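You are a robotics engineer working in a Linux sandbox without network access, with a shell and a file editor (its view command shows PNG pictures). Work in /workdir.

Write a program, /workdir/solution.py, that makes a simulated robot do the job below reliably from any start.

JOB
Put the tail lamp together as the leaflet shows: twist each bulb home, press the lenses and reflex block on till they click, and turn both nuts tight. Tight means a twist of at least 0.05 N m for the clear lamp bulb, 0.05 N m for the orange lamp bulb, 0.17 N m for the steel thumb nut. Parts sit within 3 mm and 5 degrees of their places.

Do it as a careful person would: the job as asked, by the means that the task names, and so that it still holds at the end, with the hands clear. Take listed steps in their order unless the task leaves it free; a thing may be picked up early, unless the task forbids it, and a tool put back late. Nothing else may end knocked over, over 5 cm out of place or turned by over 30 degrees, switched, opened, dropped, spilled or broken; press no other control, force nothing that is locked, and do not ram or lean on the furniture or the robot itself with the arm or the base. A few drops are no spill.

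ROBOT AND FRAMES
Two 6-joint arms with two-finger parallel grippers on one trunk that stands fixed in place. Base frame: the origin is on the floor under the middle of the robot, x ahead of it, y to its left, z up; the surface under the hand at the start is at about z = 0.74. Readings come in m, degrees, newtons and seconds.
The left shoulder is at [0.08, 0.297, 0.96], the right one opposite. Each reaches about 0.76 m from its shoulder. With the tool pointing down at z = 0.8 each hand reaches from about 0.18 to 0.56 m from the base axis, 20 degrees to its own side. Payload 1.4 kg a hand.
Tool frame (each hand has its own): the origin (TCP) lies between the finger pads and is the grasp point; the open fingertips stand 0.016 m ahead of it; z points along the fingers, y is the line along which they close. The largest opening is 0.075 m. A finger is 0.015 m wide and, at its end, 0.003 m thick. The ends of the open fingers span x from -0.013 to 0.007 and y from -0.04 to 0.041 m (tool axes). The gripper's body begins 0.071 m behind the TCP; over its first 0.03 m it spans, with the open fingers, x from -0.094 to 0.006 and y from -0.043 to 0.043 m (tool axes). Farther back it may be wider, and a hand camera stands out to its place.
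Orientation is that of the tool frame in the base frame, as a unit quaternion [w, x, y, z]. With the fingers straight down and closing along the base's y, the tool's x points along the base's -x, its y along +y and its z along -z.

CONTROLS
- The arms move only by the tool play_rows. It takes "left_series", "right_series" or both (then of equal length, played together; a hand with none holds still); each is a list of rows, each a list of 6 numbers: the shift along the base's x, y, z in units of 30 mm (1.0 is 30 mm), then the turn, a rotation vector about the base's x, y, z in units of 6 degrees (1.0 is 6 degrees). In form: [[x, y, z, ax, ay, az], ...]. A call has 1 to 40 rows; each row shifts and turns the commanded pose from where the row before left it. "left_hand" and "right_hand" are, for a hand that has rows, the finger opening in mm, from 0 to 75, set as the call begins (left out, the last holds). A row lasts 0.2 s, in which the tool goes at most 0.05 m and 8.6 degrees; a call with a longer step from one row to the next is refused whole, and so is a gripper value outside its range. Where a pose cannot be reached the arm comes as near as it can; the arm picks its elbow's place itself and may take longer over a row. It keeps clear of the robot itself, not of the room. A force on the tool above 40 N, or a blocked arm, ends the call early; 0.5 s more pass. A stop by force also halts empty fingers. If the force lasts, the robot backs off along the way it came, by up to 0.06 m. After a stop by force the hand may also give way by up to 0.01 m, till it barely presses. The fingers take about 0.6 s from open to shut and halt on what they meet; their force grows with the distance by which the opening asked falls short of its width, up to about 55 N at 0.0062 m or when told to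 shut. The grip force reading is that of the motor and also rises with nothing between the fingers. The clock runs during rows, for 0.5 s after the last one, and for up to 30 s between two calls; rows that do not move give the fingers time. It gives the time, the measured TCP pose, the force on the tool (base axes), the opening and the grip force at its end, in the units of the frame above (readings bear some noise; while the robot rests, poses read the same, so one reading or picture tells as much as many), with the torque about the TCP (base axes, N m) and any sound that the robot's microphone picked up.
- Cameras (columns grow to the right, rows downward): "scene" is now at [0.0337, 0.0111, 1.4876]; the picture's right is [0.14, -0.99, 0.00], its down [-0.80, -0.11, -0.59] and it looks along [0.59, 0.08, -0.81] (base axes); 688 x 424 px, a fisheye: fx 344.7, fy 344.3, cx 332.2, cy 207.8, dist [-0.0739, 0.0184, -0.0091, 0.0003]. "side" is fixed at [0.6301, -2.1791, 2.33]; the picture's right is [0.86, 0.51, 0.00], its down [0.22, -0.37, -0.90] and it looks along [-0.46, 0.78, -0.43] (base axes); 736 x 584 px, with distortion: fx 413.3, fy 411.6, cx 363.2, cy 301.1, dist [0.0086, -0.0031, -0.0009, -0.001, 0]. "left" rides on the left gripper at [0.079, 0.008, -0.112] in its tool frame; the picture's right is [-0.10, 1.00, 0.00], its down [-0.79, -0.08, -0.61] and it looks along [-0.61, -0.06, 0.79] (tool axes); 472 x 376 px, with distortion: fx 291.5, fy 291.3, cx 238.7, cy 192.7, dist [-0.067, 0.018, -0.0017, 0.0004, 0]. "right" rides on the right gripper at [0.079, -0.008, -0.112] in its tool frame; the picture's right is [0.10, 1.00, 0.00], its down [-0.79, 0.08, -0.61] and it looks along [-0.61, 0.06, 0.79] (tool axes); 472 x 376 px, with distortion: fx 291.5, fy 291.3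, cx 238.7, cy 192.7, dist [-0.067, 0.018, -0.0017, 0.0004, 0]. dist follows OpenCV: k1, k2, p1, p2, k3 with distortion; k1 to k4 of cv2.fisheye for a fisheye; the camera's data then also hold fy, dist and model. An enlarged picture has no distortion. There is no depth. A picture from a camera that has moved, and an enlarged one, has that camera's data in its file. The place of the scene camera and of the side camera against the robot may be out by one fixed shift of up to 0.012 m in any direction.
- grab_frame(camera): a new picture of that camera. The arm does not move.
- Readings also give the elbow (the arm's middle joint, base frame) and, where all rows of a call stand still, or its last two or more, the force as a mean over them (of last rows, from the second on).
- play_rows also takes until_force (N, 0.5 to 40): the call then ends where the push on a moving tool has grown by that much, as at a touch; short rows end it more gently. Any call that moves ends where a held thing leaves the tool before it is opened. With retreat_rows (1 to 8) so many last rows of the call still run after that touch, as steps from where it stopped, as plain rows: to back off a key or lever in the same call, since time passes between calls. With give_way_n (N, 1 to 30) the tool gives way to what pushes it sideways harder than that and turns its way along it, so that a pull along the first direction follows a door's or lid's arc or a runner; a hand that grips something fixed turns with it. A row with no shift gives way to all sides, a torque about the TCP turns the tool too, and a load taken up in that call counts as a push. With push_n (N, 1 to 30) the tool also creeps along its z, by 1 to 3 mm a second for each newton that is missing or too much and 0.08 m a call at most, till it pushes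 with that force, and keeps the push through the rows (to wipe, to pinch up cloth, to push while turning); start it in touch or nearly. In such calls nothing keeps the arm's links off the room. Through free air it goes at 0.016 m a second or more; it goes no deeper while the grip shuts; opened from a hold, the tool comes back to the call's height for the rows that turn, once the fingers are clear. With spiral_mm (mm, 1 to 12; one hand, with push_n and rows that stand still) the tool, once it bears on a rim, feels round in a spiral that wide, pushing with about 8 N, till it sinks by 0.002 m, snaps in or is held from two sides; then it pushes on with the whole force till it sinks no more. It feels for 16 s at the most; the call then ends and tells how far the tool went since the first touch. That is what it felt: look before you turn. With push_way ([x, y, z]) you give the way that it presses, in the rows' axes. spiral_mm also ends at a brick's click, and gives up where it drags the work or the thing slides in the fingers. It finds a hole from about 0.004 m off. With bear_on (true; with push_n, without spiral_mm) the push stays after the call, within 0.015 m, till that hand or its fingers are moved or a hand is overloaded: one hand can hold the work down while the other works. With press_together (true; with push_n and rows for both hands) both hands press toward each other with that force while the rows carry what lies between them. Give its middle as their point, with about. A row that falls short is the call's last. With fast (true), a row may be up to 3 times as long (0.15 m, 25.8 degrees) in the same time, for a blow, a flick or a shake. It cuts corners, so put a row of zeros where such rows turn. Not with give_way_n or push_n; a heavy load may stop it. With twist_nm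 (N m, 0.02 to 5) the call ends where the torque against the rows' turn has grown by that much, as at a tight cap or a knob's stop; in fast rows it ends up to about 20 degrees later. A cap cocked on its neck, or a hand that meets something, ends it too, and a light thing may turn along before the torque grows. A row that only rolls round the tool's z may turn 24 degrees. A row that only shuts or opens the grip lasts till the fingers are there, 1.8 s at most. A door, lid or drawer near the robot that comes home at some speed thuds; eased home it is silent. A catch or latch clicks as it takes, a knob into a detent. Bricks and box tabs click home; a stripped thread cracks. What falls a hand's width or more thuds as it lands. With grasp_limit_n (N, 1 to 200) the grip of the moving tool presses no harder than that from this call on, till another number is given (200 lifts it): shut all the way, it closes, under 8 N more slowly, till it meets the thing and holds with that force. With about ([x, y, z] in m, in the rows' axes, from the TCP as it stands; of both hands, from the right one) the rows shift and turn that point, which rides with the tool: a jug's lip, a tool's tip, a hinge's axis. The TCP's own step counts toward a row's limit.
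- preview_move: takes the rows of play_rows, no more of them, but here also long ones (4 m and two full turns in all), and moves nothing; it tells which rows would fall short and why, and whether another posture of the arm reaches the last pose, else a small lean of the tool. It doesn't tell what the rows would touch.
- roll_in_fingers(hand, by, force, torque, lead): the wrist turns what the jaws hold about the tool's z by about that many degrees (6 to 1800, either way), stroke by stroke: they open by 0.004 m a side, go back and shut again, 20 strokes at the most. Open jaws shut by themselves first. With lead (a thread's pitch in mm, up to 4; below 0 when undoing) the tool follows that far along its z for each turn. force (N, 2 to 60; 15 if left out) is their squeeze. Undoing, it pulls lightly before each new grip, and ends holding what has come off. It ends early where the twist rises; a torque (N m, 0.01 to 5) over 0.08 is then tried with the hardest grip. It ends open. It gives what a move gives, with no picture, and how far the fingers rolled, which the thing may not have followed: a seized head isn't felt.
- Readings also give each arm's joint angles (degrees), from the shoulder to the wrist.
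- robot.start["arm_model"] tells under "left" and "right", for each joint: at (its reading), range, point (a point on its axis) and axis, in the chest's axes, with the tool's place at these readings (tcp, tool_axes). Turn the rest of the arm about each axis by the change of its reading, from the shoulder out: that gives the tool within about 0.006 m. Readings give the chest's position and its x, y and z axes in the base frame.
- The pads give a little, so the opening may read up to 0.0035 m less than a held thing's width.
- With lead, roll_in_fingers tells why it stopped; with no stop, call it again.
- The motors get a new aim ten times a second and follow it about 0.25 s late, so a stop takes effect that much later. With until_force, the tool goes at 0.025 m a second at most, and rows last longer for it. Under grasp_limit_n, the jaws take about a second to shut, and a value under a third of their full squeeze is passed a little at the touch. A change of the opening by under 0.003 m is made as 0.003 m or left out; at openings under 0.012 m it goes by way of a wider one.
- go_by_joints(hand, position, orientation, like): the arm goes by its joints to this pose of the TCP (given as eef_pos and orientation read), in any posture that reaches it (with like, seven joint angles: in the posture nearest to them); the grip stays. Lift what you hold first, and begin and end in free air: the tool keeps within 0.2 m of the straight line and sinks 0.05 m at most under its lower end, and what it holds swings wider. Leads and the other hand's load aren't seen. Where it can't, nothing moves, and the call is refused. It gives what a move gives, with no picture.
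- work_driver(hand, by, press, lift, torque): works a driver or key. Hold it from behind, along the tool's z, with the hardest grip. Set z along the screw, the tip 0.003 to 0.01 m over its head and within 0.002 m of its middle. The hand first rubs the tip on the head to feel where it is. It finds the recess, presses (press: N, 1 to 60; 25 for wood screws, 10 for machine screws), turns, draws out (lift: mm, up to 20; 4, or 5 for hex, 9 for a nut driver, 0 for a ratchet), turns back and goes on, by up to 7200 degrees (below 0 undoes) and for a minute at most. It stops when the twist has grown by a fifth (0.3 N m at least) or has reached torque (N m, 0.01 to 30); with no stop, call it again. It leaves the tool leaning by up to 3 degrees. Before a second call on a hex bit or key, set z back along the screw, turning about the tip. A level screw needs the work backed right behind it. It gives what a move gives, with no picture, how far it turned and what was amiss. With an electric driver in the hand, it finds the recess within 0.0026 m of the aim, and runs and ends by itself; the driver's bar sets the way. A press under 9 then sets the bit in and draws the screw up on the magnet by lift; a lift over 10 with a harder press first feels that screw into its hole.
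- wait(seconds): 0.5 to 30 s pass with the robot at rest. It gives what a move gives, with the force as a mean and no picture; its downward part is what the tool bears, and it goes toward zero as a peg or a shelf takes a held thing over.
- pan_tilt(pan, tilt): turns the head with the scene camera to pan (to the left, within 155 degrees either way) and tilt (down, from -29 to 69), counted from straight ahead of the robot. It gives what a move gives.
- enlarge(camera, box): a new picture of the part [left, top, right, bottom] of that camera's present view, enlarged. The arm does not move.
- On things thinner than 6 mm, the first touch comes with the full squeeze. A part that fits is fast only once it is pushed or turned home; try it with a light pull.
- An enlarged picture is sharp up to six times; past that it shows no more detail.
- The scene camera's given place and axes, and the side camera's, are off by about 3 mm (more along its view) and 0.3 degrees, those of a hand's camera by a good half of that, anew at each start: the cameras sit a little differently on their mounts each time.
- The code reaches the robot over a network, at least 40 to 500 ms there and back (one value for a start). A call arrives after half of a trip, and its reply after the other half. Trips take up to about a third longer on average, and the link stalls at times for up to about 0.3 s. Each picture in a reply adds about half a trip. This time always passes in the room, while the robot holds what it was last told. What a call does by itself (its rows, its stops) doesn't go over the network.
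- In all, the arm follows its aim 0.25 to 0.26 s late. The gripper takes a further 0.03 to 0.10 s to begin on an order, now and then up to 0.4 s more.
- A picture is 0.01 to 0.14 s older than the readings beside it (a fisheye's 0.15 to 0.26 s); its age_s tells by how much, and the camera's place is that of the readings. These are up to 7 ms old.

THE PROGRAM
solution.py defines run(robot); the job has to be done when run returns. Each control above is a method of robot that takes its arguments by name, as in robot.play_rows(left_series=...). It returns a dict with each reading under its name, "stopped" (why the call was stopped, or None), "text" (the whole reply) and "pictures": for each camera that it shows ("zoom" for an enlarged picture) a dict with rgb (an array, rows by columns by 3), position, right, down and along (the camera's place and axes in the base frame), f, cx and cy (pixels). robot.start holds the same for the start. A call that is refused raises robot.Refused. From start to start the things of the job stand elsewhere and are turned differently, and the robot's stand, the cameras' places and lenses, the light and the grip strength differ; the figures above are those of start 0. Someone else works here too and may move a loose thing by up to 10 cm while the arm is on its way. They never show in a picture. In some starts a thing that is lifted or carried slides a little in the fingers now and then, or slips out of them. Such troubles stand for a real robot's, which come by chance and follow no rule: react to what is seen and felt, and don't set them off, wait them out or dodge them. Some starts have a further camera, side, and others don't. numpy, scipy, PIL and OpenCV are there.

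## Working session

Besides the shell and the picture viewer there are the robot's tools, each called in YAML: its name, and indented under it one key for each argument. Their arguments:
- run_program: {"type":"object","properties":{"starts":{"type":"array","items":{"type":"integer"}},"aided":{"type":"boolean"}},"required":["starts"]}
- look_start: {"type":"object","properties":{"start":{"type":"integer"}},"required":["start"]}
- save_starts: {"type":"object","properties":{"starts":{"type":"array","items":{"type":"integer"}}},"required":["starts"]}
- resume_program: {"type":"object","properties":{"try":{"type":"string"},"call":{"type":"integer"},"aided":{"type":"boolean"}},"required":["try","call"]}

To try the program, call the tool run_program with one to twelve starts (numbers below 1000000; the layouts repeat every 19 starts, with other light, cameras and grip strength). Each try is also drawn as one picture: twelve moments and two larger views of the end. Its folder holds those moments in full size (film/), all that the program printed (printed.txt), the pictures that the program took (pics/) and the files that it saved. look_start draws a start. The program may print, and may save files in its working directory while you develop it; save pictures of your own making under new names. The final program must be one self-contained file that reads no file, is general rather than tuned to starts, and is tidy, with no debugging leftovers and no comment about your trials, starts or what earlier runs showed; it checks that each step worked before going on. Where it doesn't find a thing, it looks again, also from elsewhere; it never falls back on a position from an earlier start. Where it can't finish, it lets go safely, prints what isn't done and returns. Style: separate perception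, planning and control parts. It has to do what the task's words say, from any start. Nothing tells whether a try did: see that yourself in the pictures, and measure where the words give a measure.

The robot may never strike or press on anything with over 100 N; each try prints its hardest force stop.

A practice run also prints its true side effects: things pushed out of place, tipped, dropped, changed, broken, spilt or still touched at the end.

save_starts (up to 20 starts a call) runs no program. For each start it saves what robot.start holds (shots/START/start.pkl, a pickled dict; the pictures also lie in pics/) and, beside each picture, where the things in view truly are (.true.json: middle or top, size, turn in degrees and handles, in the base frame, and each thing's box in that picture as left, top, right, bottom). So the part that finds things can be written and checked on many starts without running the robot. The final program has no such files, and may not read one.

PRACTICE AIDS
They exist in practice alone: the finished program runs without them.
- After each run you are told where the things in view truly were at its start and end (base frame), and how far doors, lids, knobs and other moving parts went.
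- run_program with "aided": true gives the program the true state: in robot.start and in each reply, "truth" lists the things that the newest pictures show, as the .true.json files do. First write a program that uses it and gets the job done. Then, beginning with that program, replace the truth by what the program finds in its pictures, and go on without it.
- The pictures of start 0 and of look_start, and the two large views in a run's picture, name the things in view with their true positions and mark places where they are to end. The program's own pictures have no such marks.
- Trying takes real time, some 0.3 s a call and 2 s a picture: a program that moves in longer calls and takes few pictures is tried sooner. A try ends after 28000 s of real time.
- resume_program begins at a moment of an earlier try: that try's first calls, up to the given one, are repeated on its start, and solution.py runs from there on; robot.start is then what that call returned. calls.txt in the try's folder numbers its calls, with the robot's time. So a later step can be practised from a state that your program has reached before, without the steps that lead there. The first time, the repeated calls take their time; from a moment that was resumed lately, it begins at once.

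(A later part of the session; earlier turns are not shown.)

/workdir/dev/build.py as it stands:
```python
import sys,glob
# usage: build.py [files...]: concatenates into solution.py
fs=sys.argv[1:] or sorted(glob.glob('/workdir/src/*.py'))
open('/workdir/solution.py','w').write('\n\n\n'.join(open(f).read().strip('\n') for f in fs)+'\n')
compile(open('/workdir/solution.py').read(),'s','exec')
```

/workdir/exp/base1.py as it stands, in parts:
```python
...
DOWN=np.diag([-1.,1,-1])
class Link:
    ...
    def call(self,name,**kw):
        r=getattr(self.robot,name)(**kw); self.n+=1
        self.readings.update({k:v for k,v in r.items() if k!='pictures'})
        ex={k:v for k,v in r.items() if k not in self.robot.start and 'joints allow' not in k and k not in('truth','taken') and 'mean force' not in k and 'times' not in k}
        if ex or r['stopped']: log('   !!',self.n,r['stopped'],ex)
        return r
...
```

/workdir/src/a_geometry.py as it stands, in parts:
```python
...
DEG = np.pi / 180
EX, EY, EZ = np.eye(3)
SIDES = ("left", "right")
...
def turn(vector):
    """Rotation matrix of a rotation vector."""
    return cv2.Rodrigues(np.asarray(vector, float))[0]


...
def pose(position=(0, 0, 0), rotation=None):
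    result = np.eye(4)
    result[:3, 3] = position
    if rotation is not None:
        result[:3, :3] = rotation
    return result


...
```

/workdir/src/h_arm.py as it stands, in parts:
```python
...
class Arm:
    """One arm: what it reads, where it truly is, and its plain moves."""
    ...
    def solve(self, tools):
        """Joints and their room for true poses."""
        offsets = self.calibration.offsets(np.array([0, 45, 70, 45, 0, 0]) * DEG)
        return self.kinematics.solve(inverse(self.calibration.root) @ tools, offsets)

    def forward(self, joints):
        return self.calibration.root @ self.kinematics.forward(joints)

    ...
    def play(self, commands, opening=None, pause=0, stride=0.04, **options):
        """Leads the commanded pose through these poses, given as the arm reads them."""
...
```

View /workdir/view/a.png

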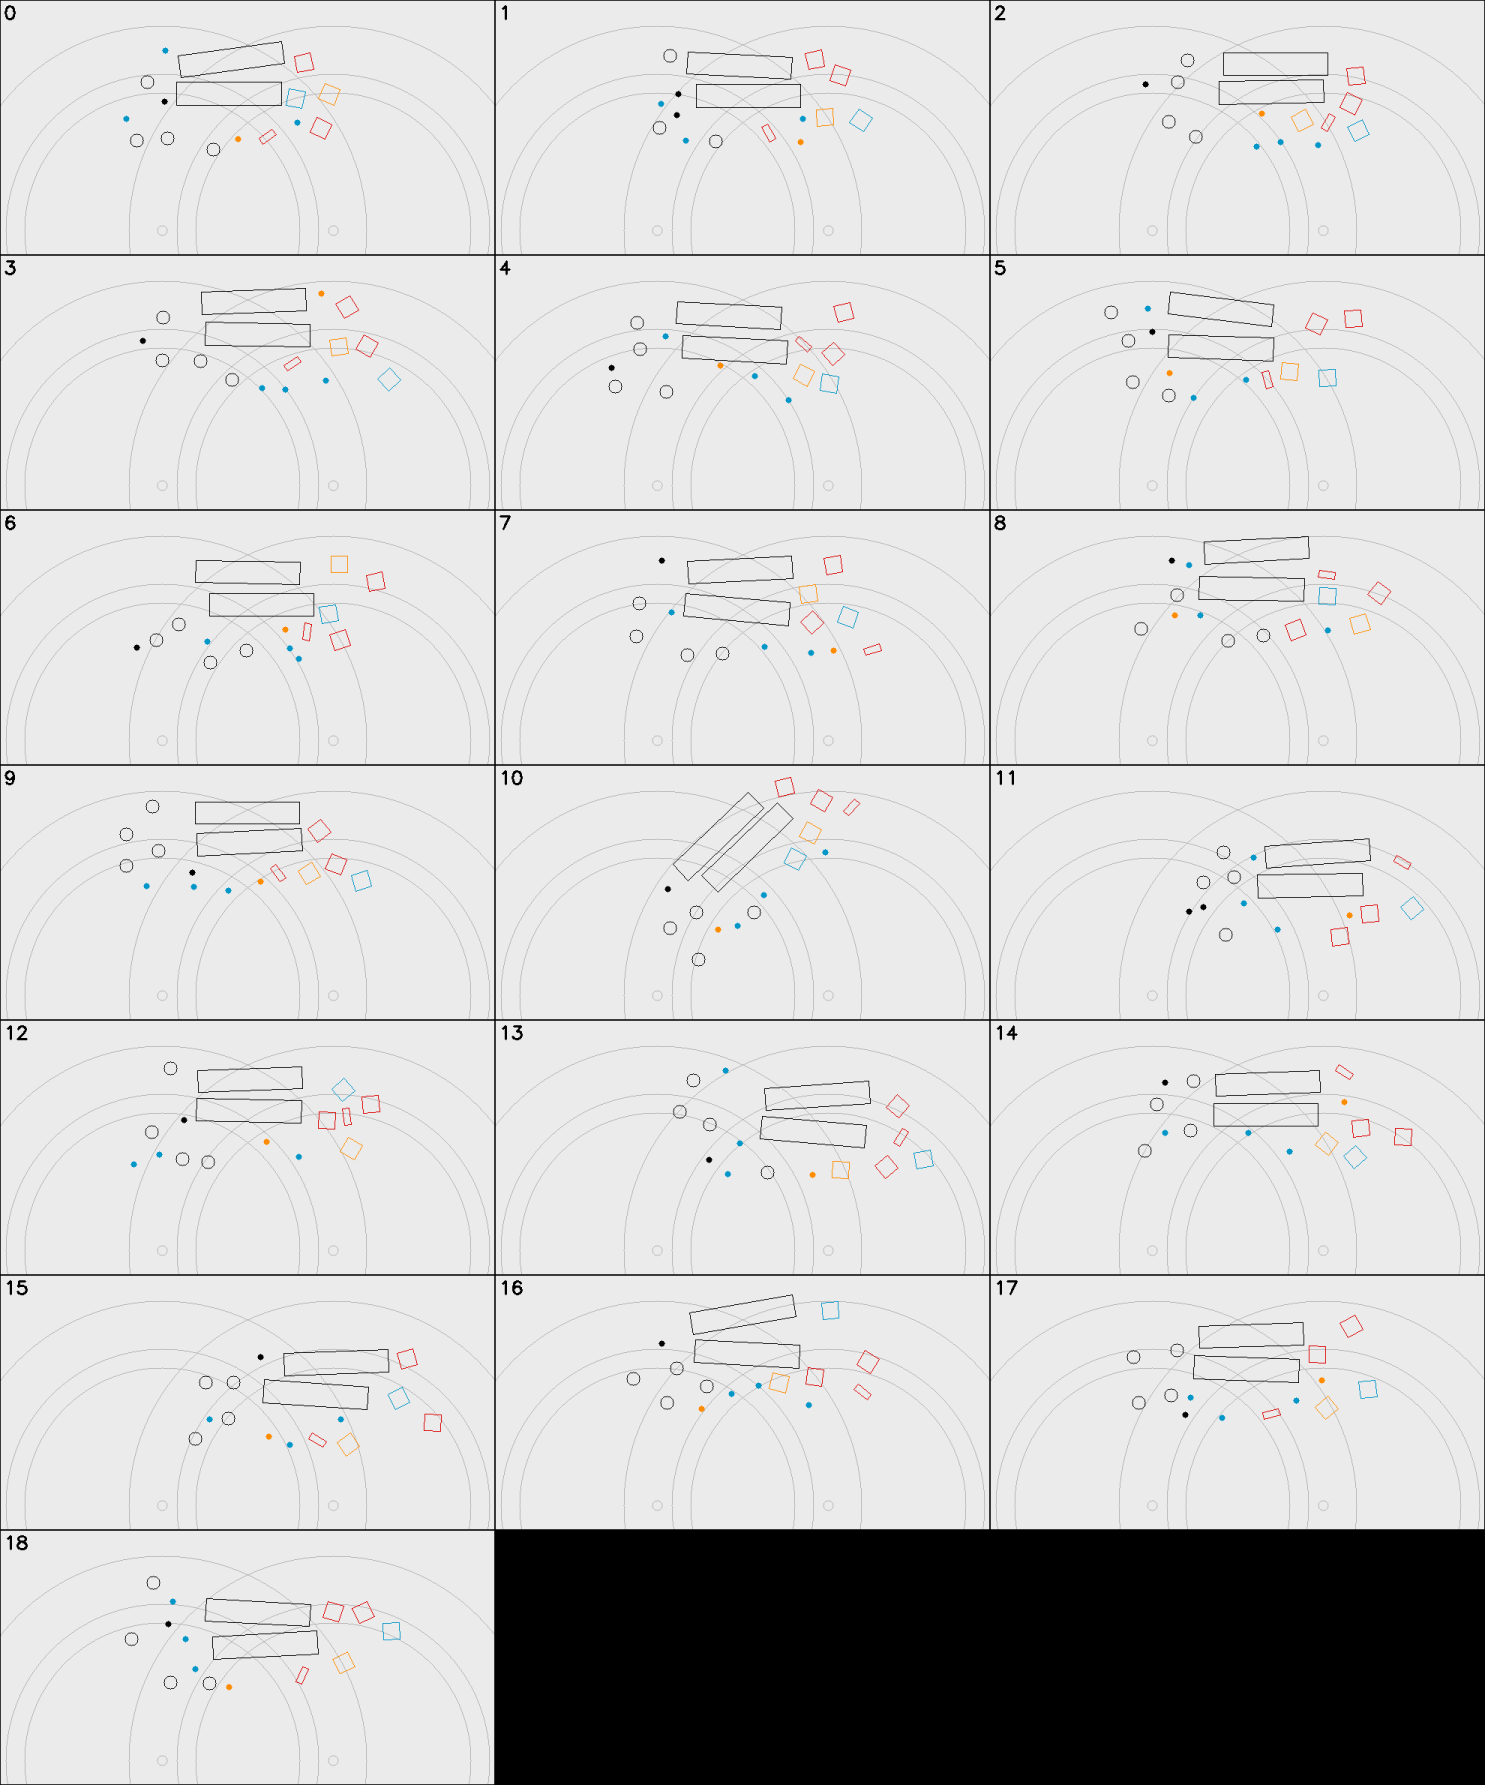

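```bash
cd /workdir && cat > exp/e13.py <<'E'
def run(robot):
    link=Link(robot); arms={s:Arm(link,s) for s in SIDES}; R=[]
    def rec(tag,name,**kw):
        g=link.call(name,**kw); R.append(dict(tag=tag,kw=kw,pic=list(g['pictures'].values())[0],truth=g.get('truth'),read={k:v for k,v in link.readings.items() if k not in('pictures','truth','text','arm_model')}))
    def jm(a,G,**kw):
        q0=a.kinematics.solve(a.command)[0]; q1,room=a.kinematics.solve(G); assert room>0
        n=int(np.abs(q1-q0).max()/DEG/7)+1
        a.play([a.kinematics.forward(q0+(q1-q0)*t) for t in np.linspace(0,1,n+1)[1:]],**kw)
    def at(a,az,r,z,th=0): 
        az*=a.kinematics.mirror*DEG
        return pose(a.kinematics.root*[1,1,0]+[r*np.cos(az),r*np.sin(az),z],turn(EZ*az)@turn(-EY*th*DEG)@DOWN)
    for a in arms.values(): jm(a,at(a,88,.26,.98))
    link.call('pan_tilt',pan=0,tilt=60); link.call('wait',seconds=.5)
    rec('raw','grab_frame',camera='scene')
    for top in (80,190):
        for left in (70,180,290,400): rec('tile','enlarge',camera='scene',box=[left,top,left+190,top+190])
    for a in arms.values():
        for az,op in ((5,.075),(-30,.03)):
            jm(a,at(a,az,.42,.93,20),opening=op,pause=2); rec(a.side,'enlarge',camera=a.side,box=[0,0,472,376])
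        jm(a,at(a,88,.26,.98))
    pickle.dump(dict(start=robot.start,R=R),open('rec.pkl','wb'))
E
python3 dev/build.py src/[abcd]_*.py src/h_arm.py exp/base1.py exp/e13.py
```

```text
(no output)
```

run_program:
  starts: [19,20,21,22,23,24,25,26,27,28]
  aided: true

```text
start 19: the program ran to its end; ended at 45 s after 23 calls; force stops 0; side effects: none; picture: runs/021_start19/film.png
truly, at the start (base frame, m): lamp back plate middle [0.54, 0.065, 0.758], turned -90.0 degrees; lamp reflector middle [0.374, 0.387, 0.751], turned -94.0 degrees; lamp reflector middle [0.382, 0.281, 0.751], turned 2.0 degrees; lamp reflector middle [0.58, 0.351, 0.751], turned 130.0 degrees; lamp reflector middle [0.343, 0.119, 0.751], turned -39.0 degrees; lamp rim middle [0.659, 0.056, 0.746], turned -82.0 degrees; clear lamp bulb middle [0.438, -0.174, 0.751], turned -147.0 degrees; orange lamp bulb middle [0.38, 0.033, 0.751], turned -90.0 degrees; clear lamp bulb middle [0.69, 0.289, 0.751], turned 56.0 degrees; clear lamp bulb middle [0.452, 0.425, 0.751], turned 146.0 degrees; red lens middle [0.418, -0.258, 0.769], turned 64.0 degrees; orange lens middle [0.538, -0.288, 0.769], turned 67.0 degrees; clear lens middle [0.522, -0.169, 0.769], turned 79.0 degrees; red lens middle [0.648, -0.198, 0.769], turned -168.0 degrees; red reflex block middle [0.389, -0.07, 0.753], turned -144.0 degrees; steel thumb nut middle [0.512, 0.292, 0.748], turned -28.0 degrees
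truly, at the end (base frame, m): lamp back plate middle [0.54, 0.065, 0.758], turned -90.0 degrees; lamp reflector middle [0.374, 0.387, 0.751], turned -94.0 degrees; lamp reflector middle [0.382, 0.281, 0.751], turned 2.0 degrees; lamp reflector middle [0.58, 0.351, 0.751], turned 130.0 degrees; lamp reflector middle [0.343, 0.119, 0.751], turned -39.0 degrees; lamp rim middle [0.659, 0.056, 0.746], turned -82.0 degrees; clear lamp bulb middle [0.438, -0.174, 0.751], turned -147.0 degrees; orange lamp bulb middle [0.38, 0.033, 0.751], turned -90.0 degrees; clear lamp bulb middle [0.69, 0.289, 0.751], turned 56.0 degrees; clear lamp bulb middle [0.452, 0.425, 0.751], turned 146.0 degrees; red lens middle [0.418, -0.258, 0.769], turned 64.0 degrees; orange lens middle [0.538, -0.288, 0.769], turned 67.0 degrees; clear lens middle [0.522, -0.169, 0.769], turned 79.0 degrees; red lens middle [0.648, -0.198, 0.769], turned -168.0 degrees; red reflex block middle [0.389, -0.07, 0.753], turned -144.0 degrees; steel thumb nut middle [0.512, 0.292, 0.748], turned -28.0 degrees

start 20: the program ran to its end; ended at 43 s after 23 calls; force stops 0; side effects: none; picture: runs/021_start20/film.png
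truly, at the start (base frame, m): lamp back plate middle [0.532, -0.021, 0.758], turned -90.0 degrees; lamp reflector middle [0.373, 0.093, 0.751], turned -57.0 degrees; lamp reflector middle [0.419, 0.292, 0.751], turned 114.0 degrees; lamp reflector middle [0.672, 0.253, 0.751], turned 114.0 degrees; lamp rim middle [0.638, 0.011, 0.746], turned -93.0 degrees; clear lamp bulb middle [0.451, -0.212, 0.751], turned 155.0 degrees; orange lamp bulb middle [0.371, -0.205, 0.751], turned -162.0 degrees; clear lamp bulb middle [0.376, 0.198, 0.751], turned -174.0 degrees; clear lamp bulb middle [0.503, 0.285, 0.751], turned -98.0 degrees; red lens middle [0.604, -0.344, 0.769], turned -19.0 degrees; orange lens middle [0.456, -0.29, 0.769], turned -86.0 degrees; clear lens middle [0.446, -0.416, 0.769], turned 56.0 degrees; red lens middle [0.659, -0.254, 0.769], turned 102.0 degrees; red reflex block middle [0.402, -0.092, 0.753], turned 118.0 degrees; steel thumb nut middle [0.538, 0.224, 0.748], turned -67.0 degrees; steel thumb nut middle [0.464, 0.231, 0.748], turned -175.0 degrees
truly, at the end (base frame, m): lamp back plate middle [0.532, -0.021, 0.758], turned -90.0 degrees; lamp reflector middle [0.373, 0.093, 0.751], turned -57.0 degrees; lamp reflector middle [0.419, 0.292, 0.751], turned 114.0 degrees; lamp reflector middle [0.672, 0.253, 0.751], turned 114.0 degrees; lamp reflector middle [0.687, 0.399, 0.751], turned 96.0 degrees; lamp rim middle [0.638, 0.011, 0.746], turned -93.0 degrees; clear lamp bulb middle [0.451, -0.212, 0.751], turned 155.0 degrees; orange lamp bulb middle [0.371, -0.205, 0.751], turned -162.0 degrees; clear lamp bulb middle [0.376, 0.198, 0.751], turned -174.0 degrees; clear lamp bulb middle [0.503, 0.285, 0.751], turned -98.0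 degrees; red lens middle [0.604, -0.344, 0.769], turned -19.0 degrees; orange lens middle [0.456, -0.29, 0.769], turned -86.0 degrees; clear lens middle [0.446, -0.416, 0.769], turned 56.0 degrees; red lens middle [0.659, -0.254, 0.769], turned 102.0 degrees; red reflex block middle [0.402, -0.092, 0.753], turned 118.0 degrees; steel thumb nut middle [0.538, 0.224, 0.748], turned -67.0 degrees

start 21: the program ran to its end; ended at 48 s after 23 calls; force stops 0; side effects: none; picture: runs/021_start21/film.png
truly, at the start (base frame, m): lamp back plate middle [0.545, -0.119, 0.758], turned -89.0 degrees; lamp reflector middle [0.657, 0.176, 0.751], turned 0.0 degrees; lamp reflector middle [0.389, 0.147, 0.751], turned 49.0 degrees; lamp reflector middle [0.58, 0.21, 0.751], turned 64.0 degrees; lamp reflector middle [0.44, 0.242, 0.751], turned 97.0 degrees; lamp rim middle [0.643, -0.134, 0.746], turned -90.0 degrees; clear lamp bulb middle [0.358, -0.284, 0.751], turned -131.0 degrees; orange lamp bulb middle [0.469, -0.085, 0.751], turned 128.0 degrees; clear lamp bulb middle [0.353, -0.066, 0.751], turned -142.0 degrees; clear lamp bulb middle [0.371, -0.15, 0.751], turned -65.0 degrees; red lens middle [0.504, -0.399, 0.769], turned -27.0 degrees; orange lens middle [0.445, -0.227, 0.769], turned -151.0 degrees; clear lens middle [0.41, -0.424, 0.769], turned 116.0 degrees; red lens middle [0.602, -0.416, 0.769], turned -174.0 degrees; red reflex block middle [0.438, -0.319, 0.753], turned 60.0 degrees; steel thumb nut middle [0.572, 0.322, 0.748], turned -30.0 degrees
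truly, at the end (base frame, m): lamp back plate middle [0.545, -0.119, 0.758], turned -89.0 degrees; lamp reflector middle [0.657, 0.176, 0.751], turned 0.0 degrees; lamp reflector middle [0.389, 0.147, 0.751], turned 49.0 degrees; lamp reflector middle [0.58, 0.21, 0.751], turned 64.0 degrees; lamp reflector middle [0.44, 0.242, 0.751], turned 97.0 degrees; lamp rim middle [0.643, -0.134, 0.746], turned -90.0 degrees; clear lamp bulb middle [0.358, -0.284, 0.751], turned -131.0 degrees; orange lamp bulb middle [0.469, -0.085, 0.751], turned 128.0 degrees; clear lamp bulb middle [0.353, -0.066, 0.751], turned -142.0 degrees; clear lamp bulb middle [0.371, -0.15, 0.751], turned -65.0 degrees; red lens middle [0.504, -0.399, 0.769], turned -27.0 degrees; orange lens middle [0.445, -0.227, 0.769], turned -151.0 degrees; clear lens middle [0.41, -0.424, 0.769], turned 116.0 degrees; red lens middle [0.602, -0.416, 0.769], turned -174.0 degrees; red reflex block middle [0.438, -0.319, 0.753], turned 60.0 degrees; steel thumb nut middle [0.572, 0.322, 0.748], turned -30.0 degrees

start 22: the program ran to its end; ended at 48 s after 23 calls; force stops 0; side effects: none; picture: runs/021_start22/film.png
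truly, at the start (base frame, m): lamp back plate middle [0.589, -0.036, 0.758], turned -91.0 degrees; lamp reflector middle [0.498, 0.299, 0.751], turned 47.0 degrees; lamp reflector middle [0.497, 0.165, 0.751], turned -77.0 degrees; lamp reflector middle [0.43, 0.055, 0.751], turned -60.0 degrees; lamp rim middle [0.705, -0.023, 0.746], turned -88.0 degrees; clear lamp bulb middle [0.428, -0.274, 0.751], turned 161.0 degrees; orange lamp bulb middle [0.732, -0.259, 0.751], turned 72.0 degrees; clear lamp bulb middle [0.395, -0.132, 0.751], turned -164.0 degrees; clear lamp bulb middle [0.401, -0.05, 0.751], turned 157.0 degrees; red lens middle [0.549, -0.42, 0.769], turned -120.0 degrees; orange lens middle [0.546, -0.321, 0.769], turned -172.0 degrees; clear lens middle [0.431, -0.498, 0.769], turned 44.0 degrees; red lens middle [0.685, -0.35, 0.769], turned -59.0 degrees; red reflex block middle [0.487, -0.158, 0.753], turned -147.0 degrees; steel thumb nut middle [0.568, 0.366, 0.748], turned 123.0 degrees; steel thumb nut middle [0.63, 0.229, 0.748], turned 19.0 degrees
truly, at the end (base frame, m): lamp back plate middle [0.589, -0.036, 0.758], turned -91.0 degrees; lamp reflector middle [0.498, 0.299, 0.751], turned 47.0 degrees; lamp reflector middle [0.497, 0.165, 0.751], turned -77.0 degrees; lamp reflector middle [0.648, 0.296, 0.751], turned -92.0 degrees; lamp reflector middle [0.43, 0.055, 0.751], turned -60.0 degrees; lamp rim middle [0.705, -0.023, 0.746], turned -88.0 degrees; clear lamp bulb middle [0.428, -0.274, 0.751], turned 161.0 degrees; orange lamp bulb middle [0.732, -0.259, 0.751], turned 72.0 degrees; clear lamp bulb middle [0.395, -0.132, 0.751], turned -164.0 degrees; clear lamp bulb middle [0.401, -0.05, 0.751], turned 157.0 degrees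; red lens middle [0.549, -0.42, 0.769], turned -120.0 degrees; orange lens middle [0.546, -0.321, 0.769], turned -172.0 degrees; clear lens middle [0.431, -0.498, 0.769], turned 44.0 degrees; red lens middle [0.685, -0.35, 0.769], turned -59.0 degrees; red reflex block middle [0.487, -0.158, 0.753], turned -147.0 degrees; steel thumb nut middle [0.568, 0.366, 0.748], turned 123.0 degrees

start 23: the program ran to its end; ended at 52 s after 23 calls; force stops 0; side effects: none; picture: runs/021_start23/film.png
truly, at the start (base frame, m): lamp back plate middle [0.536, 0.027, 0.758], turned -93.0 degrees; lamp reflector middle [0.389, 0.268, 0.751], turned 94.0 degrees; lamp reflector middle [0.539, 0.358, 0.751], turned -110.0 degrees; lamp reflector middle [0.407, 0.446, 0.751], turned 51.0 degrees; lamp reflector middle [0.631, 0.369, 0.751], turned -127.0 degrees; lamp rim middle [0.656, 0.047, 0.746], turned -93.0 degrees; clear lamp bulb middle [0.443, -0.043, 0.751], turned 88.0 degrees; orange lamp bulb middle [0.48, 0.077, 0.751], turned -12.0 degrees; clear lamp bulb middle [0.358, -0.163, 0.751], turned -137.0 degrees; clear lamp bulb middle [0.584, 0.27, 0.751], turned -86.0 degrees; red lens middle [0.522, -0.318, 0.769], turned 42.0 degrees; orange lens middle [0.447, -0.216, 0.769], turned 152.0 degrees; clear lens middle [0.417, -0.305, 0.769], turned -9.0 degrees; red lens middle [0.667, -0.356, 0.769], turned 104.0 degrees; red reflex block middle [0.556, -0.214, 0.753], turned 139.0 degrees; steel thumb nut middle [0.473, 0.459, 0.748], turned 40.0 degrees
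truly, at the end (base frame, m): lamp back plate middle [0.536, 0.027, 0.758], turned -93.0 degrees; lamp reflector middle [0.389, 0.268, 0.751], turned 94.0 degrees; lamp reflector middle [0.539, 0.358, 0.751], turned -110.0 degrees; lamp reflector middle [0.407, 0.446, 0.751], turned 51.0 degrees; lamp reflector middle [0.631, 0.369, 0.751], turned -127.0 degrees; lamp rim middle [0.656, 0.047, 0.746], turned -93.0 degrees; clear lamp bulb middle [0.443, -0.043, 0.751], turned 88.0 degrees; orange lamp bulb middle [0.48, 0.077, 0.751], turned -12.0 degrees; clear lamp bulb middle [0.358, -0.163, 0.751], turned -137.0 degrees; clear lamp bulb middle [0.584, 0.27, 0.751], turned -86.0 degrees; red lens middle [0.522, -0.318, 0.769], turned 42.0 degrees; orange lens middle [0.447, -0.216, 0.769], turned 152.0 degrees; clear lens middle [0.417, -0.305, 0.769], turned -9.0 degrees; red lens middle [0.667, -0.356, 0.769], turned 104.0 degrees; red reflex block middle [0.556, -0.214, 0.753], turned 139.0 degrees; steel thumb nut middle [0.473, 0.459, 0.748], turned 40.0 degrees

start 24: the program ran to its end; ended at 45 s after 23 calls; force stops 0; side effects: none; picture: runs/021_start24/film.png
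truly, at the start (base frame, m): lamp back plate middle [0.543, 0.058, 0.758], turned -92.0 degrees; lamp reflector middle [0.423, 0.367, 0.751], turned -100.0 degrees; lamp reflector middle [0.374, 0.24, 0.751], turned -98.0 degrees; lamp reflector middle [0.566, 0.383, 0.751], turned 176.0 degrees; lamp reflector middle [0.668, 0.443, 0.751], turned -16.0 degrees; lamp rim middle [0.677, 0.058, 0.746], turned -97.0 degrees; clear lamp bulb middle [0.679, 0.315, 0.751], turned 139.0 degrees; orange lamp bulb middle [0.454, 0.238, 0.751], turned -90.0 degrees; clear lamp bulb middle [0.43, -0.03, 0.751], turned 146.0 degrees; clear lamp bulb middle [0.368, 0.153, 0.751], turned 162.0 degrees; orange lens middle [0.46, -0.183, 0.769], turned -96.0 degrees; clear lens middle [0.436, -0.315, 0.769], turned 92.0 degrees; red lens middle [0.645, -0.407, 0.769], turned 4.0 degrees; red reflex block middle [0.431, -0.105, 0.753], turned 106.0 degrees; steel thumb nut middle [0.498, 0.382, 0.748], turned 48.0 degrees
truly, at the end (base frame, m): lamp back plate middle [0.543, 0.058, 0.758], turned -92.0 degrees; lamp reflector middle [0.423, 0.367, 0.751], turned -100.0 degrees; lamp reflector middle [0.374, 0.24, 0.751], turned -98.0 degrees; lamp reflector middle [0.566, 0.383, 0.751], turned 176.0 degrees; lamp reflector middle [0.668, 0.443, 0.751], turned -16.0 degrees; lamp rim middle [0.677, 0.058, 0.746], turned -97.0 degrees; clear lamp bulb middle [0.679, 0.315, 0.751], turned 139.0 degrees; orange lamp bulb middle [0.454, 0.238, 0.751], turned -90.0 degrees; clear lamp bulb middle [0.43, -0.03, 0.751], turned 146.0 degrees; clear lamp bulb middle [0.368, 0.153, 0.751], turned 162.0 degrees; red lens middle [0.627, -0.278, 0.769], turned -115.0 degrees; orange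 lens middle [0.46, -0.183, 0.769], turned -96.0 degrees; clear lens middle [0.436, -0.315, 0.769], turned 92.0 degrees; red lens middle [0.645, -0.407, 0.769], turned 4.0 degrees; red reflex block middle [0.431, -0.105, 0.753], turned 106.0 degrees; steel thumb nut middle [0.6, 0.299, 0.748], turned -37.0 degrees

start 25: the program ran to its end; ended at 47 s after 23 calls; force stops 0; side effects: none; picture: runs/021_start25/film.png
truly, at the start (base frame, m): lamp back plate middle [0.535, -0.05, 0.758], turned -90.0 degrees; lamp reflector middle [0.374, 0.003, 0.751], turned -5.0 degrees; lamp reflector middle [0.468, 0.242, 0.751], turned 72.0 degrees; lamp reflector middle [0.333, 0.129, 0.751], turned 46.0 degrees; lamp reflector middle [0.413, 0.32, 0.751], turned 18.0 degrees; lamp rim middle [0.649, -0.001, 0.746], turned 89.0 degrees; clear lamp bulb middle [0.346, -0.179, 0.751], turned -22.0 degrees; orange lamp bulb middle [0.448, -0.132, 0.751], turned -94.0 degrees; clear lamp bulb middle [0.383, -0.149, 0.751], turned -144.0 degrees; clear lamp bulb middle [0.407, 0.141, 0.751], turned -151.0 degrees; red lens middle [0.412, -0.325, 0.769], turned 17.0 degrees; orange lens middle [0.677, -0.322, 0.769], turned -1.0 degrees; clear lens middle [0.503, -0.285, 0.769], turned 100.0 degrees; red lens middle [0.616, -0.45, 0.769], turned 11.0 degrees; red reflex block middle [0.441, -0.209, 0.753], turned -99.0 degrees; steel thumb nut middle [0.385, 0.389, 0.748], turned -72.0 degrees
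truly, at the end (base frame, m): lamp back plate middle [0.535, -0.05, 0.758], turned -90.0 degrees; lamp reflector middle [0.374, 0.003, 0.751], turned -5.0 degrees; lamp reflector middle [0.468, 0.242, 0.751], turned 72.0 degrees; lamp reflector middle [0.333, 0.129, 0.751], turned 46.0 degrees; lamp reflector middle [0.413, 0.32, 0.751], turned 18.0 degrees; lamp rim middle [0.649, -0.001, 0.746], turned 89.0 degrees; clear lamp bulb middle [0.346, -0.179, 0.751], turned -22.0 degrees; orange lamp bulb middle [0.448, -0.132, 0.751], turned -94.0 degrees; clear lamp bulb middle [0.383, -0.149, 0.751], turned -144.0 degrees; clear lamp bulb middle [0.407, 0.141, 0.751], turned -151.0 degrees; red lens middle [0.412, -0.325, 0.769], turned 17.0 degrees; orange lens middle [0.677, -0.322, 0.769], turned -1.0 degrees; clear lens middle [0.503, -0.285, 0.769], turned 100.0 degrees; red lens middle [0.616, -0.45, 0.769], turned 11.0 degrees; red reflex block middle [0.441, -0.209, 0.753], turned -99.0 degrees; steel thumb nut middle [0.385, 0.389, 0.748], turned -72.0 degrees

start 26: the program ran to its end; ended at 49 s after 23 calls; force stops 0; side effects: none; picture: runs/021_start26/film.png
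truly, at the start (base frame, m): lamp back plate middle [0.519, 0.019, 0.758], turned -95.0 degrees; lamp reflector middle [0.424, 0.372, 0.751], turned -3.0 degrees; lamp reflector middle [0.364, 0.071, 0.751], turned -22.0 degrees; lamp reflector middle [0.54, 0.361, 0.751], turned 33.0 degrees; lamp reflector middle [0.358, 0.194, 0.751], turned 82.0 degrees; lamp rim middle [0.658, 0.008, 0.746], turned -87.0 degrees; clear lamp bulb middle [0.51, 0.25, 0.751], turned -32.0 degrees; orange lamp bulb middle [0.374, -0.319, 0.751], turned -114.0 degrees; clear lamp bulb middle [0.366, -0.242, 0.751], turned -153.0 degrees; clear lamp bulb middle [0.389, -0.078, 0.751], turned 174.0 degrees; red lens middle [0.473, -0.245, 0.769], turned -46.0 degrees; orange lens middle [0.574, -0.231, 0.769], turned 8.0 degrees; clear lens middle [0.492, -0.37, 0.769], turned 70.0 degrees; red lens middle [0.675, -0.319, 0.769], turned -170.0 degrees; red reflex block middle [0.378, -0.456, 0.753], turned -163.0 degrees; steel thumb nut middle [0.691, 0.282, 0.748], turned 176.0 degrees
truly, at the end (base frame, m): lamp back plate middle [0.519, 0.019, 0.758], turned -95.0 degrees; lamp reflector middle [0.424, 0.372, 0.751], turned -3.0 degrees; lamp reflector middle [0.364, 0.071, 0.751], turned -22.0 degrees; lamp reflector middle [0.54, 0.361, 0.751], turned 33.0 degrees; lamp reflector middle [0.358, 0.194, 0.751], turned 82.0 degrees; lamp rim middle [0.658, 0.008, 0.746], turned -87.0 degrees; clear lamp bulb middle [0.51, 0.25, 0.751], turned -32.0 degrees; orange lamp bulb middle [0.374, -0.319, 0.751], turned -114.0 degrees; clear lamp bulb middle [0.366, -0.242, 0.751], turned -153.0 degrees; clear lamp bulb middle [0.389, -0.078, 0.751], turned 174.0 degrees; red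 lens middle [0.473, -0.245, 0.769], turned -46.0 degrees; orange lens middle [0.574, -0.231, 0.769], turned 8.0 degrees; clear lens middle [0.492, -0.37, 0.769], turned 70.0 degrees; red lens middle [0.675, -0.319, 0.769], turned -170.0 degrees; red reflex block middle [0.378, -0.456, 0.753], turned -163.0 degrees; steel thumb nut middle [0.691, 0.282, 0.748], turned 176.0 degrees

start 27: the program ran to its end; ended at 49 s after 23 calls; force stops 0; side effects: none; picture: runs/021_start27/film.png
truly, at the start (base frame, m): lamp back plate middle [0.592, -0.05, 0.758], turned -91.0 degrees; lamp reflector middle [0.569, 0.211, 0.751], turned -16.0 degrees; lamp reflector middle [0.427, -0.092, 0.751], turned -161.0 degrees; lamp reflector middle [0.451, 0.338, 0.751], turned 26.0 degrees; lamp reflector middle [0.408, 0.032, 0.751], turned -172.0 degrees; lamp rim middle [0.727, -0.067, 0.746], turned -87.0 degrees; clear lamp bulb middle [0.445, -0.316, 0.751], turned 177.0 degrees; orange lamp bulb middle [0.498, 0.22, 0.751], turned 129.0 degrees; clear lamp bulb middle [0.676, 0.17, 0.751], turned -22.0 degrees; clear lamp bulb middle [0.498, 0.13, 0.751], turned 150.0 degrees; red lens middle [0.577, -0.498, 0.769], turned -38.0 degrees; orange lens middle [0.468, -0.43, 0.769], turned 16.0 degrees; clear lens middle [0.565, -0.316, 0.769], turned -92.0 degrees; red lens middle [0.447, -0.204, 0.769], turned -69.0 degrees; red reflex block middle [0.641, -0.314, 0.753], turned -9.0 degrees; steel thumb nut middle [0.69, 0.23, 0.748], turned -54.0 degrees
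truly, at the end (base frame, m): lamp back plate middle [0.592, -0.05, 0.758], turned -91.0 degrees; lamp reflector middle [0.569, 0.211, 0.751], turned -16.0 degrees; lamp reflector middle [0.427, -0.092, 0.751], turned -161.0 degrees; lamp reflector middle [0.451, 0.338, 0.751], turned 26.0 degrees; lamp reflector middle [0.408, 0.032, 0.751], turned -172.0 degrees; lamp rim middle [0.727, -0.067, 0.746], turned -87.0 degrees; clear lamp bulb middle [0.445, -0.316, 0.751], turned 177.0 degrees; orange lamp bulb middle [0.498, 0.22, 0.751], turned 129.0 degrees; clear lamp bulb middle [0.676, 0.17, 0.751], turned -22.0 degrees; clear lamp bulb middle [0.498, 0.13, 0.751], turned 150.0 degrees; red lens middle [0.577, -0.498, 0.769], turned -38.0 degrees; orange lens middle [0.468, -0.43, 0.769], turned 16.0 degrees; clear lens middle [0.565, -0.316, 0.769], turned -92.0 degrees; red lens middle [0.447, -0.204, 0.769], turned -69.0 degrees; red reflex block middle [0.641, -0.314, 0.753], turned -9.0 degrees; steel thumb nut middle [0.69, 0.23, 0.748], turned -54.0 degrees

start 28: the program ran to its end; ended at 41 s after 23 calls; force stops 0; side effects: none; picture: runs/021_start28/film.png
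truly, at the start (base frame, m): lamp back plate middle [0.597, -0.007, 0.758], turned -87.0 degrees; lamp reflector middle [0.514, 0.426, 0.751], turned -18.0 degrees; lamp reflector middle [0.723, 0.332, 0.751], turned -135.0 degrees; lamp reflector middle [0.567, 0.311, 0.751], turned 59.0 degrees; lamp rim middle [0.7, 0.0, 0.746], turned -90.0 degrees; clear lamp bulb middle [0.428, 0.066, 0.751], turned -160.0 degrees; orange lamp bulb middle [0.459, -0.046, 0.751], turned -122.0 degrees; clear lamp bulb middle [0.44, 0.187, 0.751], turned -65.0 degrees; clear lamp bulb middle [0.444, 0.354, 0.751], turned -34.0 degrees; red lens middle [0.52, -0.311, 0.769], turned 68.0 degrees; orange lens middle [0.488, -0.217, 0.769], turned 122.0 degrees; clear lens middle [0.462, -0.4, 0.769], turned 107.0 degrees; red lens middle [0.638, -0.252, 0.769], turned 38.0 degrees; red reflex block middle [0.489, -0.108, 0.753], turned -52.0 degrees; steel thumb nut middle [0.492, 0.192, 0.748], turned -74.0 degrees; steel thumb nut middle [0.519, 0.043, 0.748], turned -80.0 degrees
truly, at the end (base frame, m): lamp back plate middle [0.597, -0.007, 0.758], turned -87.0 degrees; lamp reflector middle [0.514, 0.426, 0.751], turned -18.0 degrees; lamp reflector middle [0.723, 0.332, 0.751], turned -135.0 degrees; lamp reflector middle [0.626, 0.425, 0.751], turned 154.0 degrees; lamp reflector middle [0.567, 0.311, 0.751], turned 59.0 degrees; lamp rim middle [0.7, 0.0, 0.746], turned -90.0 degrees; clear lamp bulb middle [0.428, 0.066, 0.751], turned -160.0 degrees; orange lamp bulb middle [0.459, -0.046, 0.751], turned -122.0 degrees; clear lamp bulb middle [0.44, 0.187, 0.751], turned -65.0 degrees; clear lamp bulb middle [0.444, 0.354, 0.751], turned -34.0 degrees; red lens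 middle [0.52, -0.311, 0.769], turned 68.0 degrees; orange lens middle [0.488, -0.217, 0.769], turned 122.0 degrees; clear lens middle [0.462, -0.4, 0.769], turned 107.0 degrees; red lens middle [0.638, -0.252, 0.769], turned 38.0 degrees; red reflex block middle [0.489, -0.108, 0.753], turned -52.0 degrees; steel thumb nut middle [0.492, 0.192, 0.748], turned -74.0 degrees
```

```bash
cd /workdir; ls runs | tail -10; ls -la --time-style=full-iso runs/*/rec.pkl runs/02[1-9]*/log.txt | cut -c25-; ls runs/021*/ runs/021*/pics
```

```text
021_start19
021_start20
021_start21
021_start22
021_start23
021_start24
021_start25
021_start26
021_start27
021_start28
 60240105 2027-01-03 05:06:38.980664052 +0000 runs/005_start18/rec.pkl
   116960 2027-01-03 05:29:57.394234878 +0000 runs/010_start0/rec.pkl
   116960 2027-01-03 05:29:04.705856642 +0000 runs/010_start18/rec.pkl
        0 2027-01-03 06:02:48.128806157 +0000 runs/021_start19/log.txt
 17645407 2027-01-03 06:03:26.000807755 +0000 runs/021_start19/rec.pkl
        0 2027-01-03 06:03:08.900807033 +0000 runs/021_start20/log.txt
 16355443 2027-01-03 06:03:40.688808374 +0000 runs/021_start20/rec.pkl
        0 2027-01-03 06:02:26.800805258 +0000 runs/021_start21/log.txt
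 16355461 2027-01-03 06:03:03.400806801 +0000 runs/021_start21/rec.pkl
        0 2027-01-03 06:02:46.940806107 +0000 runs/021_start22/log.txt
 16355448 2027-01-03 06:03:24.116807675 +0000 runs/021_start22/rec.pkl
        0 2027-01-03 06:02:47.556806133 +0000 runs/021_start23/log.txt
 16355452 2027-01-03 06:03:27.612807823 +0000 runs/021_start23/rec.pkl
        0 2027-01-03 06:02:26.748805255 +0000 runs/021_start24/log.txt
 16355330 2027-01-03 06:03:04.228806836 +0000 runs/021_start24/rec.pkl
        0 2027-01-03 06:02:45.404806042 +0000 runs/021_start25/log.txt
 16355461 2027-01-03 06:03:22.632807613 +0000 runs/021_start25/rec.pkl
        0 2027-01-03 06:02:26.700805253 +0000 runs/021_start26/log.txt
 16355456 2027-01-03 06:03:05.168806876 +0000 runs/021_start26/rec.pkl
        0 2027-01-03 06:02:24.352805154 +0000 runs/021_start27/log.txt
 16355457 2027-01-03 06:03:01.968806741 +0000 runs/021_start27/rec.pkl
        0 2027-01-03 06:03:06.468806931 +0000 runs/021_start28/log.txt
 16355453 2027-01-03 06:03:38.804808295 +0000 runs/021_start28/rec.pkl
runs/021_start19/:
calls.txt
film
film.png
log.txt
pics
printed.txt
rec.pkl
solution.py

runs/021_start19/pics:
000_left.json
000_left.png
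000_right.json
000_right.png
000_scene.json
000_scene.png
000_side.json
000_side.png
006_scene.json
006_scene.png
007_zoom.json
007_zoom.png
008_zoom.json
008_zoom.png
009_zoom.json
009_zoom.png
010_zoom.json
010_zoom.png
011_zoom.json
011_zoom.png
012_zoom.json
012_zoom.png
013_zoom.json
013_zoom.png
014_zoom.json
014_zoom.png
017_zoom.json
017_zoom.png
019_zoom.json
019_zoom.png
024_zoom.json
024_zoom.png
026_zoom.json
026_zoom.png

runs/021_start20/:
calls.txt
film
film.png
log.txt
pics
printed.txt
rec.pkl
solution.py

runs/021_start20/pics:
000_left.json
000_left.png
000_right.json
000_right.png
000_scene.json
000_scene.png
006_scene.json
006_scene.png
007_zoom.json
007_zoom.png
008_zoom.json
008_zoom.png
009_zoom.json
009_zoom.png
010_zoom.json
010_zoom.png
011_zoom.json
011_zoom.png
012_zoom.json
012_zoom.png
013_zoom.json
013_zoom.png
014_zoom.json
014_zoom.png
017_zoom.json
017_zoom.png
019_zoom.json
019_zoom.png
024_zoom.json
024_zoom.png
026_zoom.json
026_zoom.png

runs/021_start21/:
calls.txt
film
film.png
log.txt
pics
printed.txt
rec.pkl
solution.py

runs/021_start21/pics:
000_left.json
000_left.png
000_right.json
000_right.png
000_scene.json
000_scene.png
006_scene.json
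006_scene.png
007_zoom.json
007_zoom.png
008_zoom.json
008_zoom.png
009_zoom.json
009_zoom.png
010_zoom.json
010_zoom.png
011_zoom.json
011_zoom.png
012_zoom.json
012_zoom.png
013_zoom.json
013_zoom.png
014_zoom.json
014_zoom.png
017_zoom.json
017_zoom.png
019_zoom.json
019_zoom.png
024_zoom.json
024_zoom.png
026_zoom.json
026_zoom.png

runs/021_start22/:
calls.txt
film
film.png
log.txt
pics
printed.txt
rec.pkl
solution.py

runs/021_start22/pics:
000_left.json
000_left.png
000_right.json
000_right.png
000_scene.json
000_scene.png
006_scene.json
006_scene.png
007_zoom.json
007_zoom.png
008_zoom.json
008_zoom.png
009_zoom.json
009_zoom.png
010_zoom.json
010_zoom.png
011_zoom.json
011_zoom.png
012_zoom.json
012_zoom.png
013_zoom.json
013_zoom.png
014_zoom.json
014_zoom.png
017_zoom.json
017_zoom.png
019_zoom.json
019_zoom.png
024_zoom.json
024_zoom.png
026_zoom.json
026_zoom.png

runs/021_start23/:
calls.txt
film
film.png
log.txt
pics
printed.txt
rec.pkl
solution.py

runs/021_start23/pics:
000_left.json
000_left.png
000_right.json
000_right.png
000_scene.json
000_scene.png
006_scene.json
006_scene.png
007_zoom.json
007_zoom.png
008_zoom.json
008_zoom.png
009_zoom.json
009_zoom.png
010_zoom.json
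010_zoom.png
011_zoom.json
011_zoom.png
012_zoom.json
012_zoom.png
013_zoom.json
013_zoom.png
015_zoom.json
015_zoom.png
018_zoom.json
018_zoom.png
020_zoom.json
020_zoom.png
025_zoom.json
025_zoom.png
027_zoom.json
027_zoom.png

runs/021_start24/:
calls.txt
film
film.png
log.txt
pics
printed.txt
rec.pkl
solution.py

runs/021_start24/pics:
000_left.json
000_left.png
000_right.json
000_right.png
000_scene.json
000_scene.png
006_scene.json
006_scene.png
007_zoom.json
007_zoom.png
008_zoom.json
008_zoom.png
009_zoom.json
009_zoom.png
010_zoom.json
010_zoom.png
011_zoom.json
011_zoom.png
012_zoom.json
012_zoom.png
013_zoom.json
013_zoom.png
014_zoom.json
014_zoom.png
017_zoom.json
017_zoom.png
019_zoom.json
019_zoom.png
024_zoom.json
024_zoom.png
026_zoom.json
026_zoom.png

runs/021_start25/:
calls.txt
film
film.png
log.txt
pics
printed.txt
rec.pkl
solution.py

runs/021_start25/pics:
000_left.json
000_left.png
000_right.json
000_right.png
000_scene.json
000_scene.png
006_scene.json
006_scene.png
007_zoom.json
007_zoom.png
008_zoom.json
008_zoom.png
009_zoom.json
009_zoom.png
010_zoom.json
010_zoom.png
011_zoom.json
011_zoom.png
012_zoom.json
012_zoom.png
013_zoom.json
013_zoom.png
014_zoom.json
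014_zoom.png
017_zoom.json
017_zoom.png
019_zoom.json
019_zoom.png
024_zoom.json
024_zoom.png
026_zoom.json
026_zoom.png

runs/021_start26/:
calls.txt
film
film.png
log.txt
pics
printed.txt
rec.pkl
solution.py

runs/021_start26/pics:
000_left.json
000_left.png
000_right.json
000_right.png
000_scene.json
000_scene.png
006_scene.json
006_scene.png
007_zoom.json
007_zoom.png
008_zoom.json
008_zoom.png
009_zoom.json
009_zoom.png
010_zoom.json
010_zoom.png
011_zoom.json
011_zoom.png
012_zoom.json
012_zoom.png
013_zoom.json
013_zoom.png
014_zoom.json
014_zoom.png
017_zoom.json
017_zoom.png
019_zoom.json
019_zoom.png
024_zoom.json
024_zoom.png
026_zoom.json
026_zoom.png

runs/021_start27/:
calls.txt
film
film.png
log.txt
pics
printed.txt
rec.pkl
solution.py

runs/021_start27/pics:
000_left.json
000_left.png
000_right.json
000_right.png
000_scene.json
000_scene.png
006_scene.json
006_scene.png
007_zoom.json
007_zoom.png
008_zoom.json
008_zoom.png
009_zoom.json
009_zoom.png
010_zoom.json
010_zoom.png
011_zoom.json
011_zoom.png
012_zoom.json
012_zoom.png
013_zoom.json
013_zoom.png
014_zoom.json
014_zoom.png
017_zoom.json
017_zoom.png
019_zoom.json
019_zoom.png
024_zoom.json
024_zoom.png
026_zoom.json
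026_zoom.png

runs/021_start28/:
calls.txt
film
film.png
log.txt
pics
printed.txt
rec.pkl
solution.py

runs/021_start28/pics:
000_left.json
000_left.png
000_right.json
000_right.png
000_scene.json
000_scene.png
006_scene.json
006_scene.png
007_zoom.json
007_zoom.png
008_zoom.json
008_zoom.png
009_zoom.json
009_zoom.png
010_zoom.json
010_zoom.png
011_zoom.json
011_zoom.png
012_zoom.json
012_zoom.png
013_zoom.json
013_zoom.png
014_zoom.json
014_zoom.png
017_zoom.json
017_zoom.png
019_zoom.json
019_zoom.png
024_zoom.json
024_zoom.png
026_zoom.json
026_zoom.png
```

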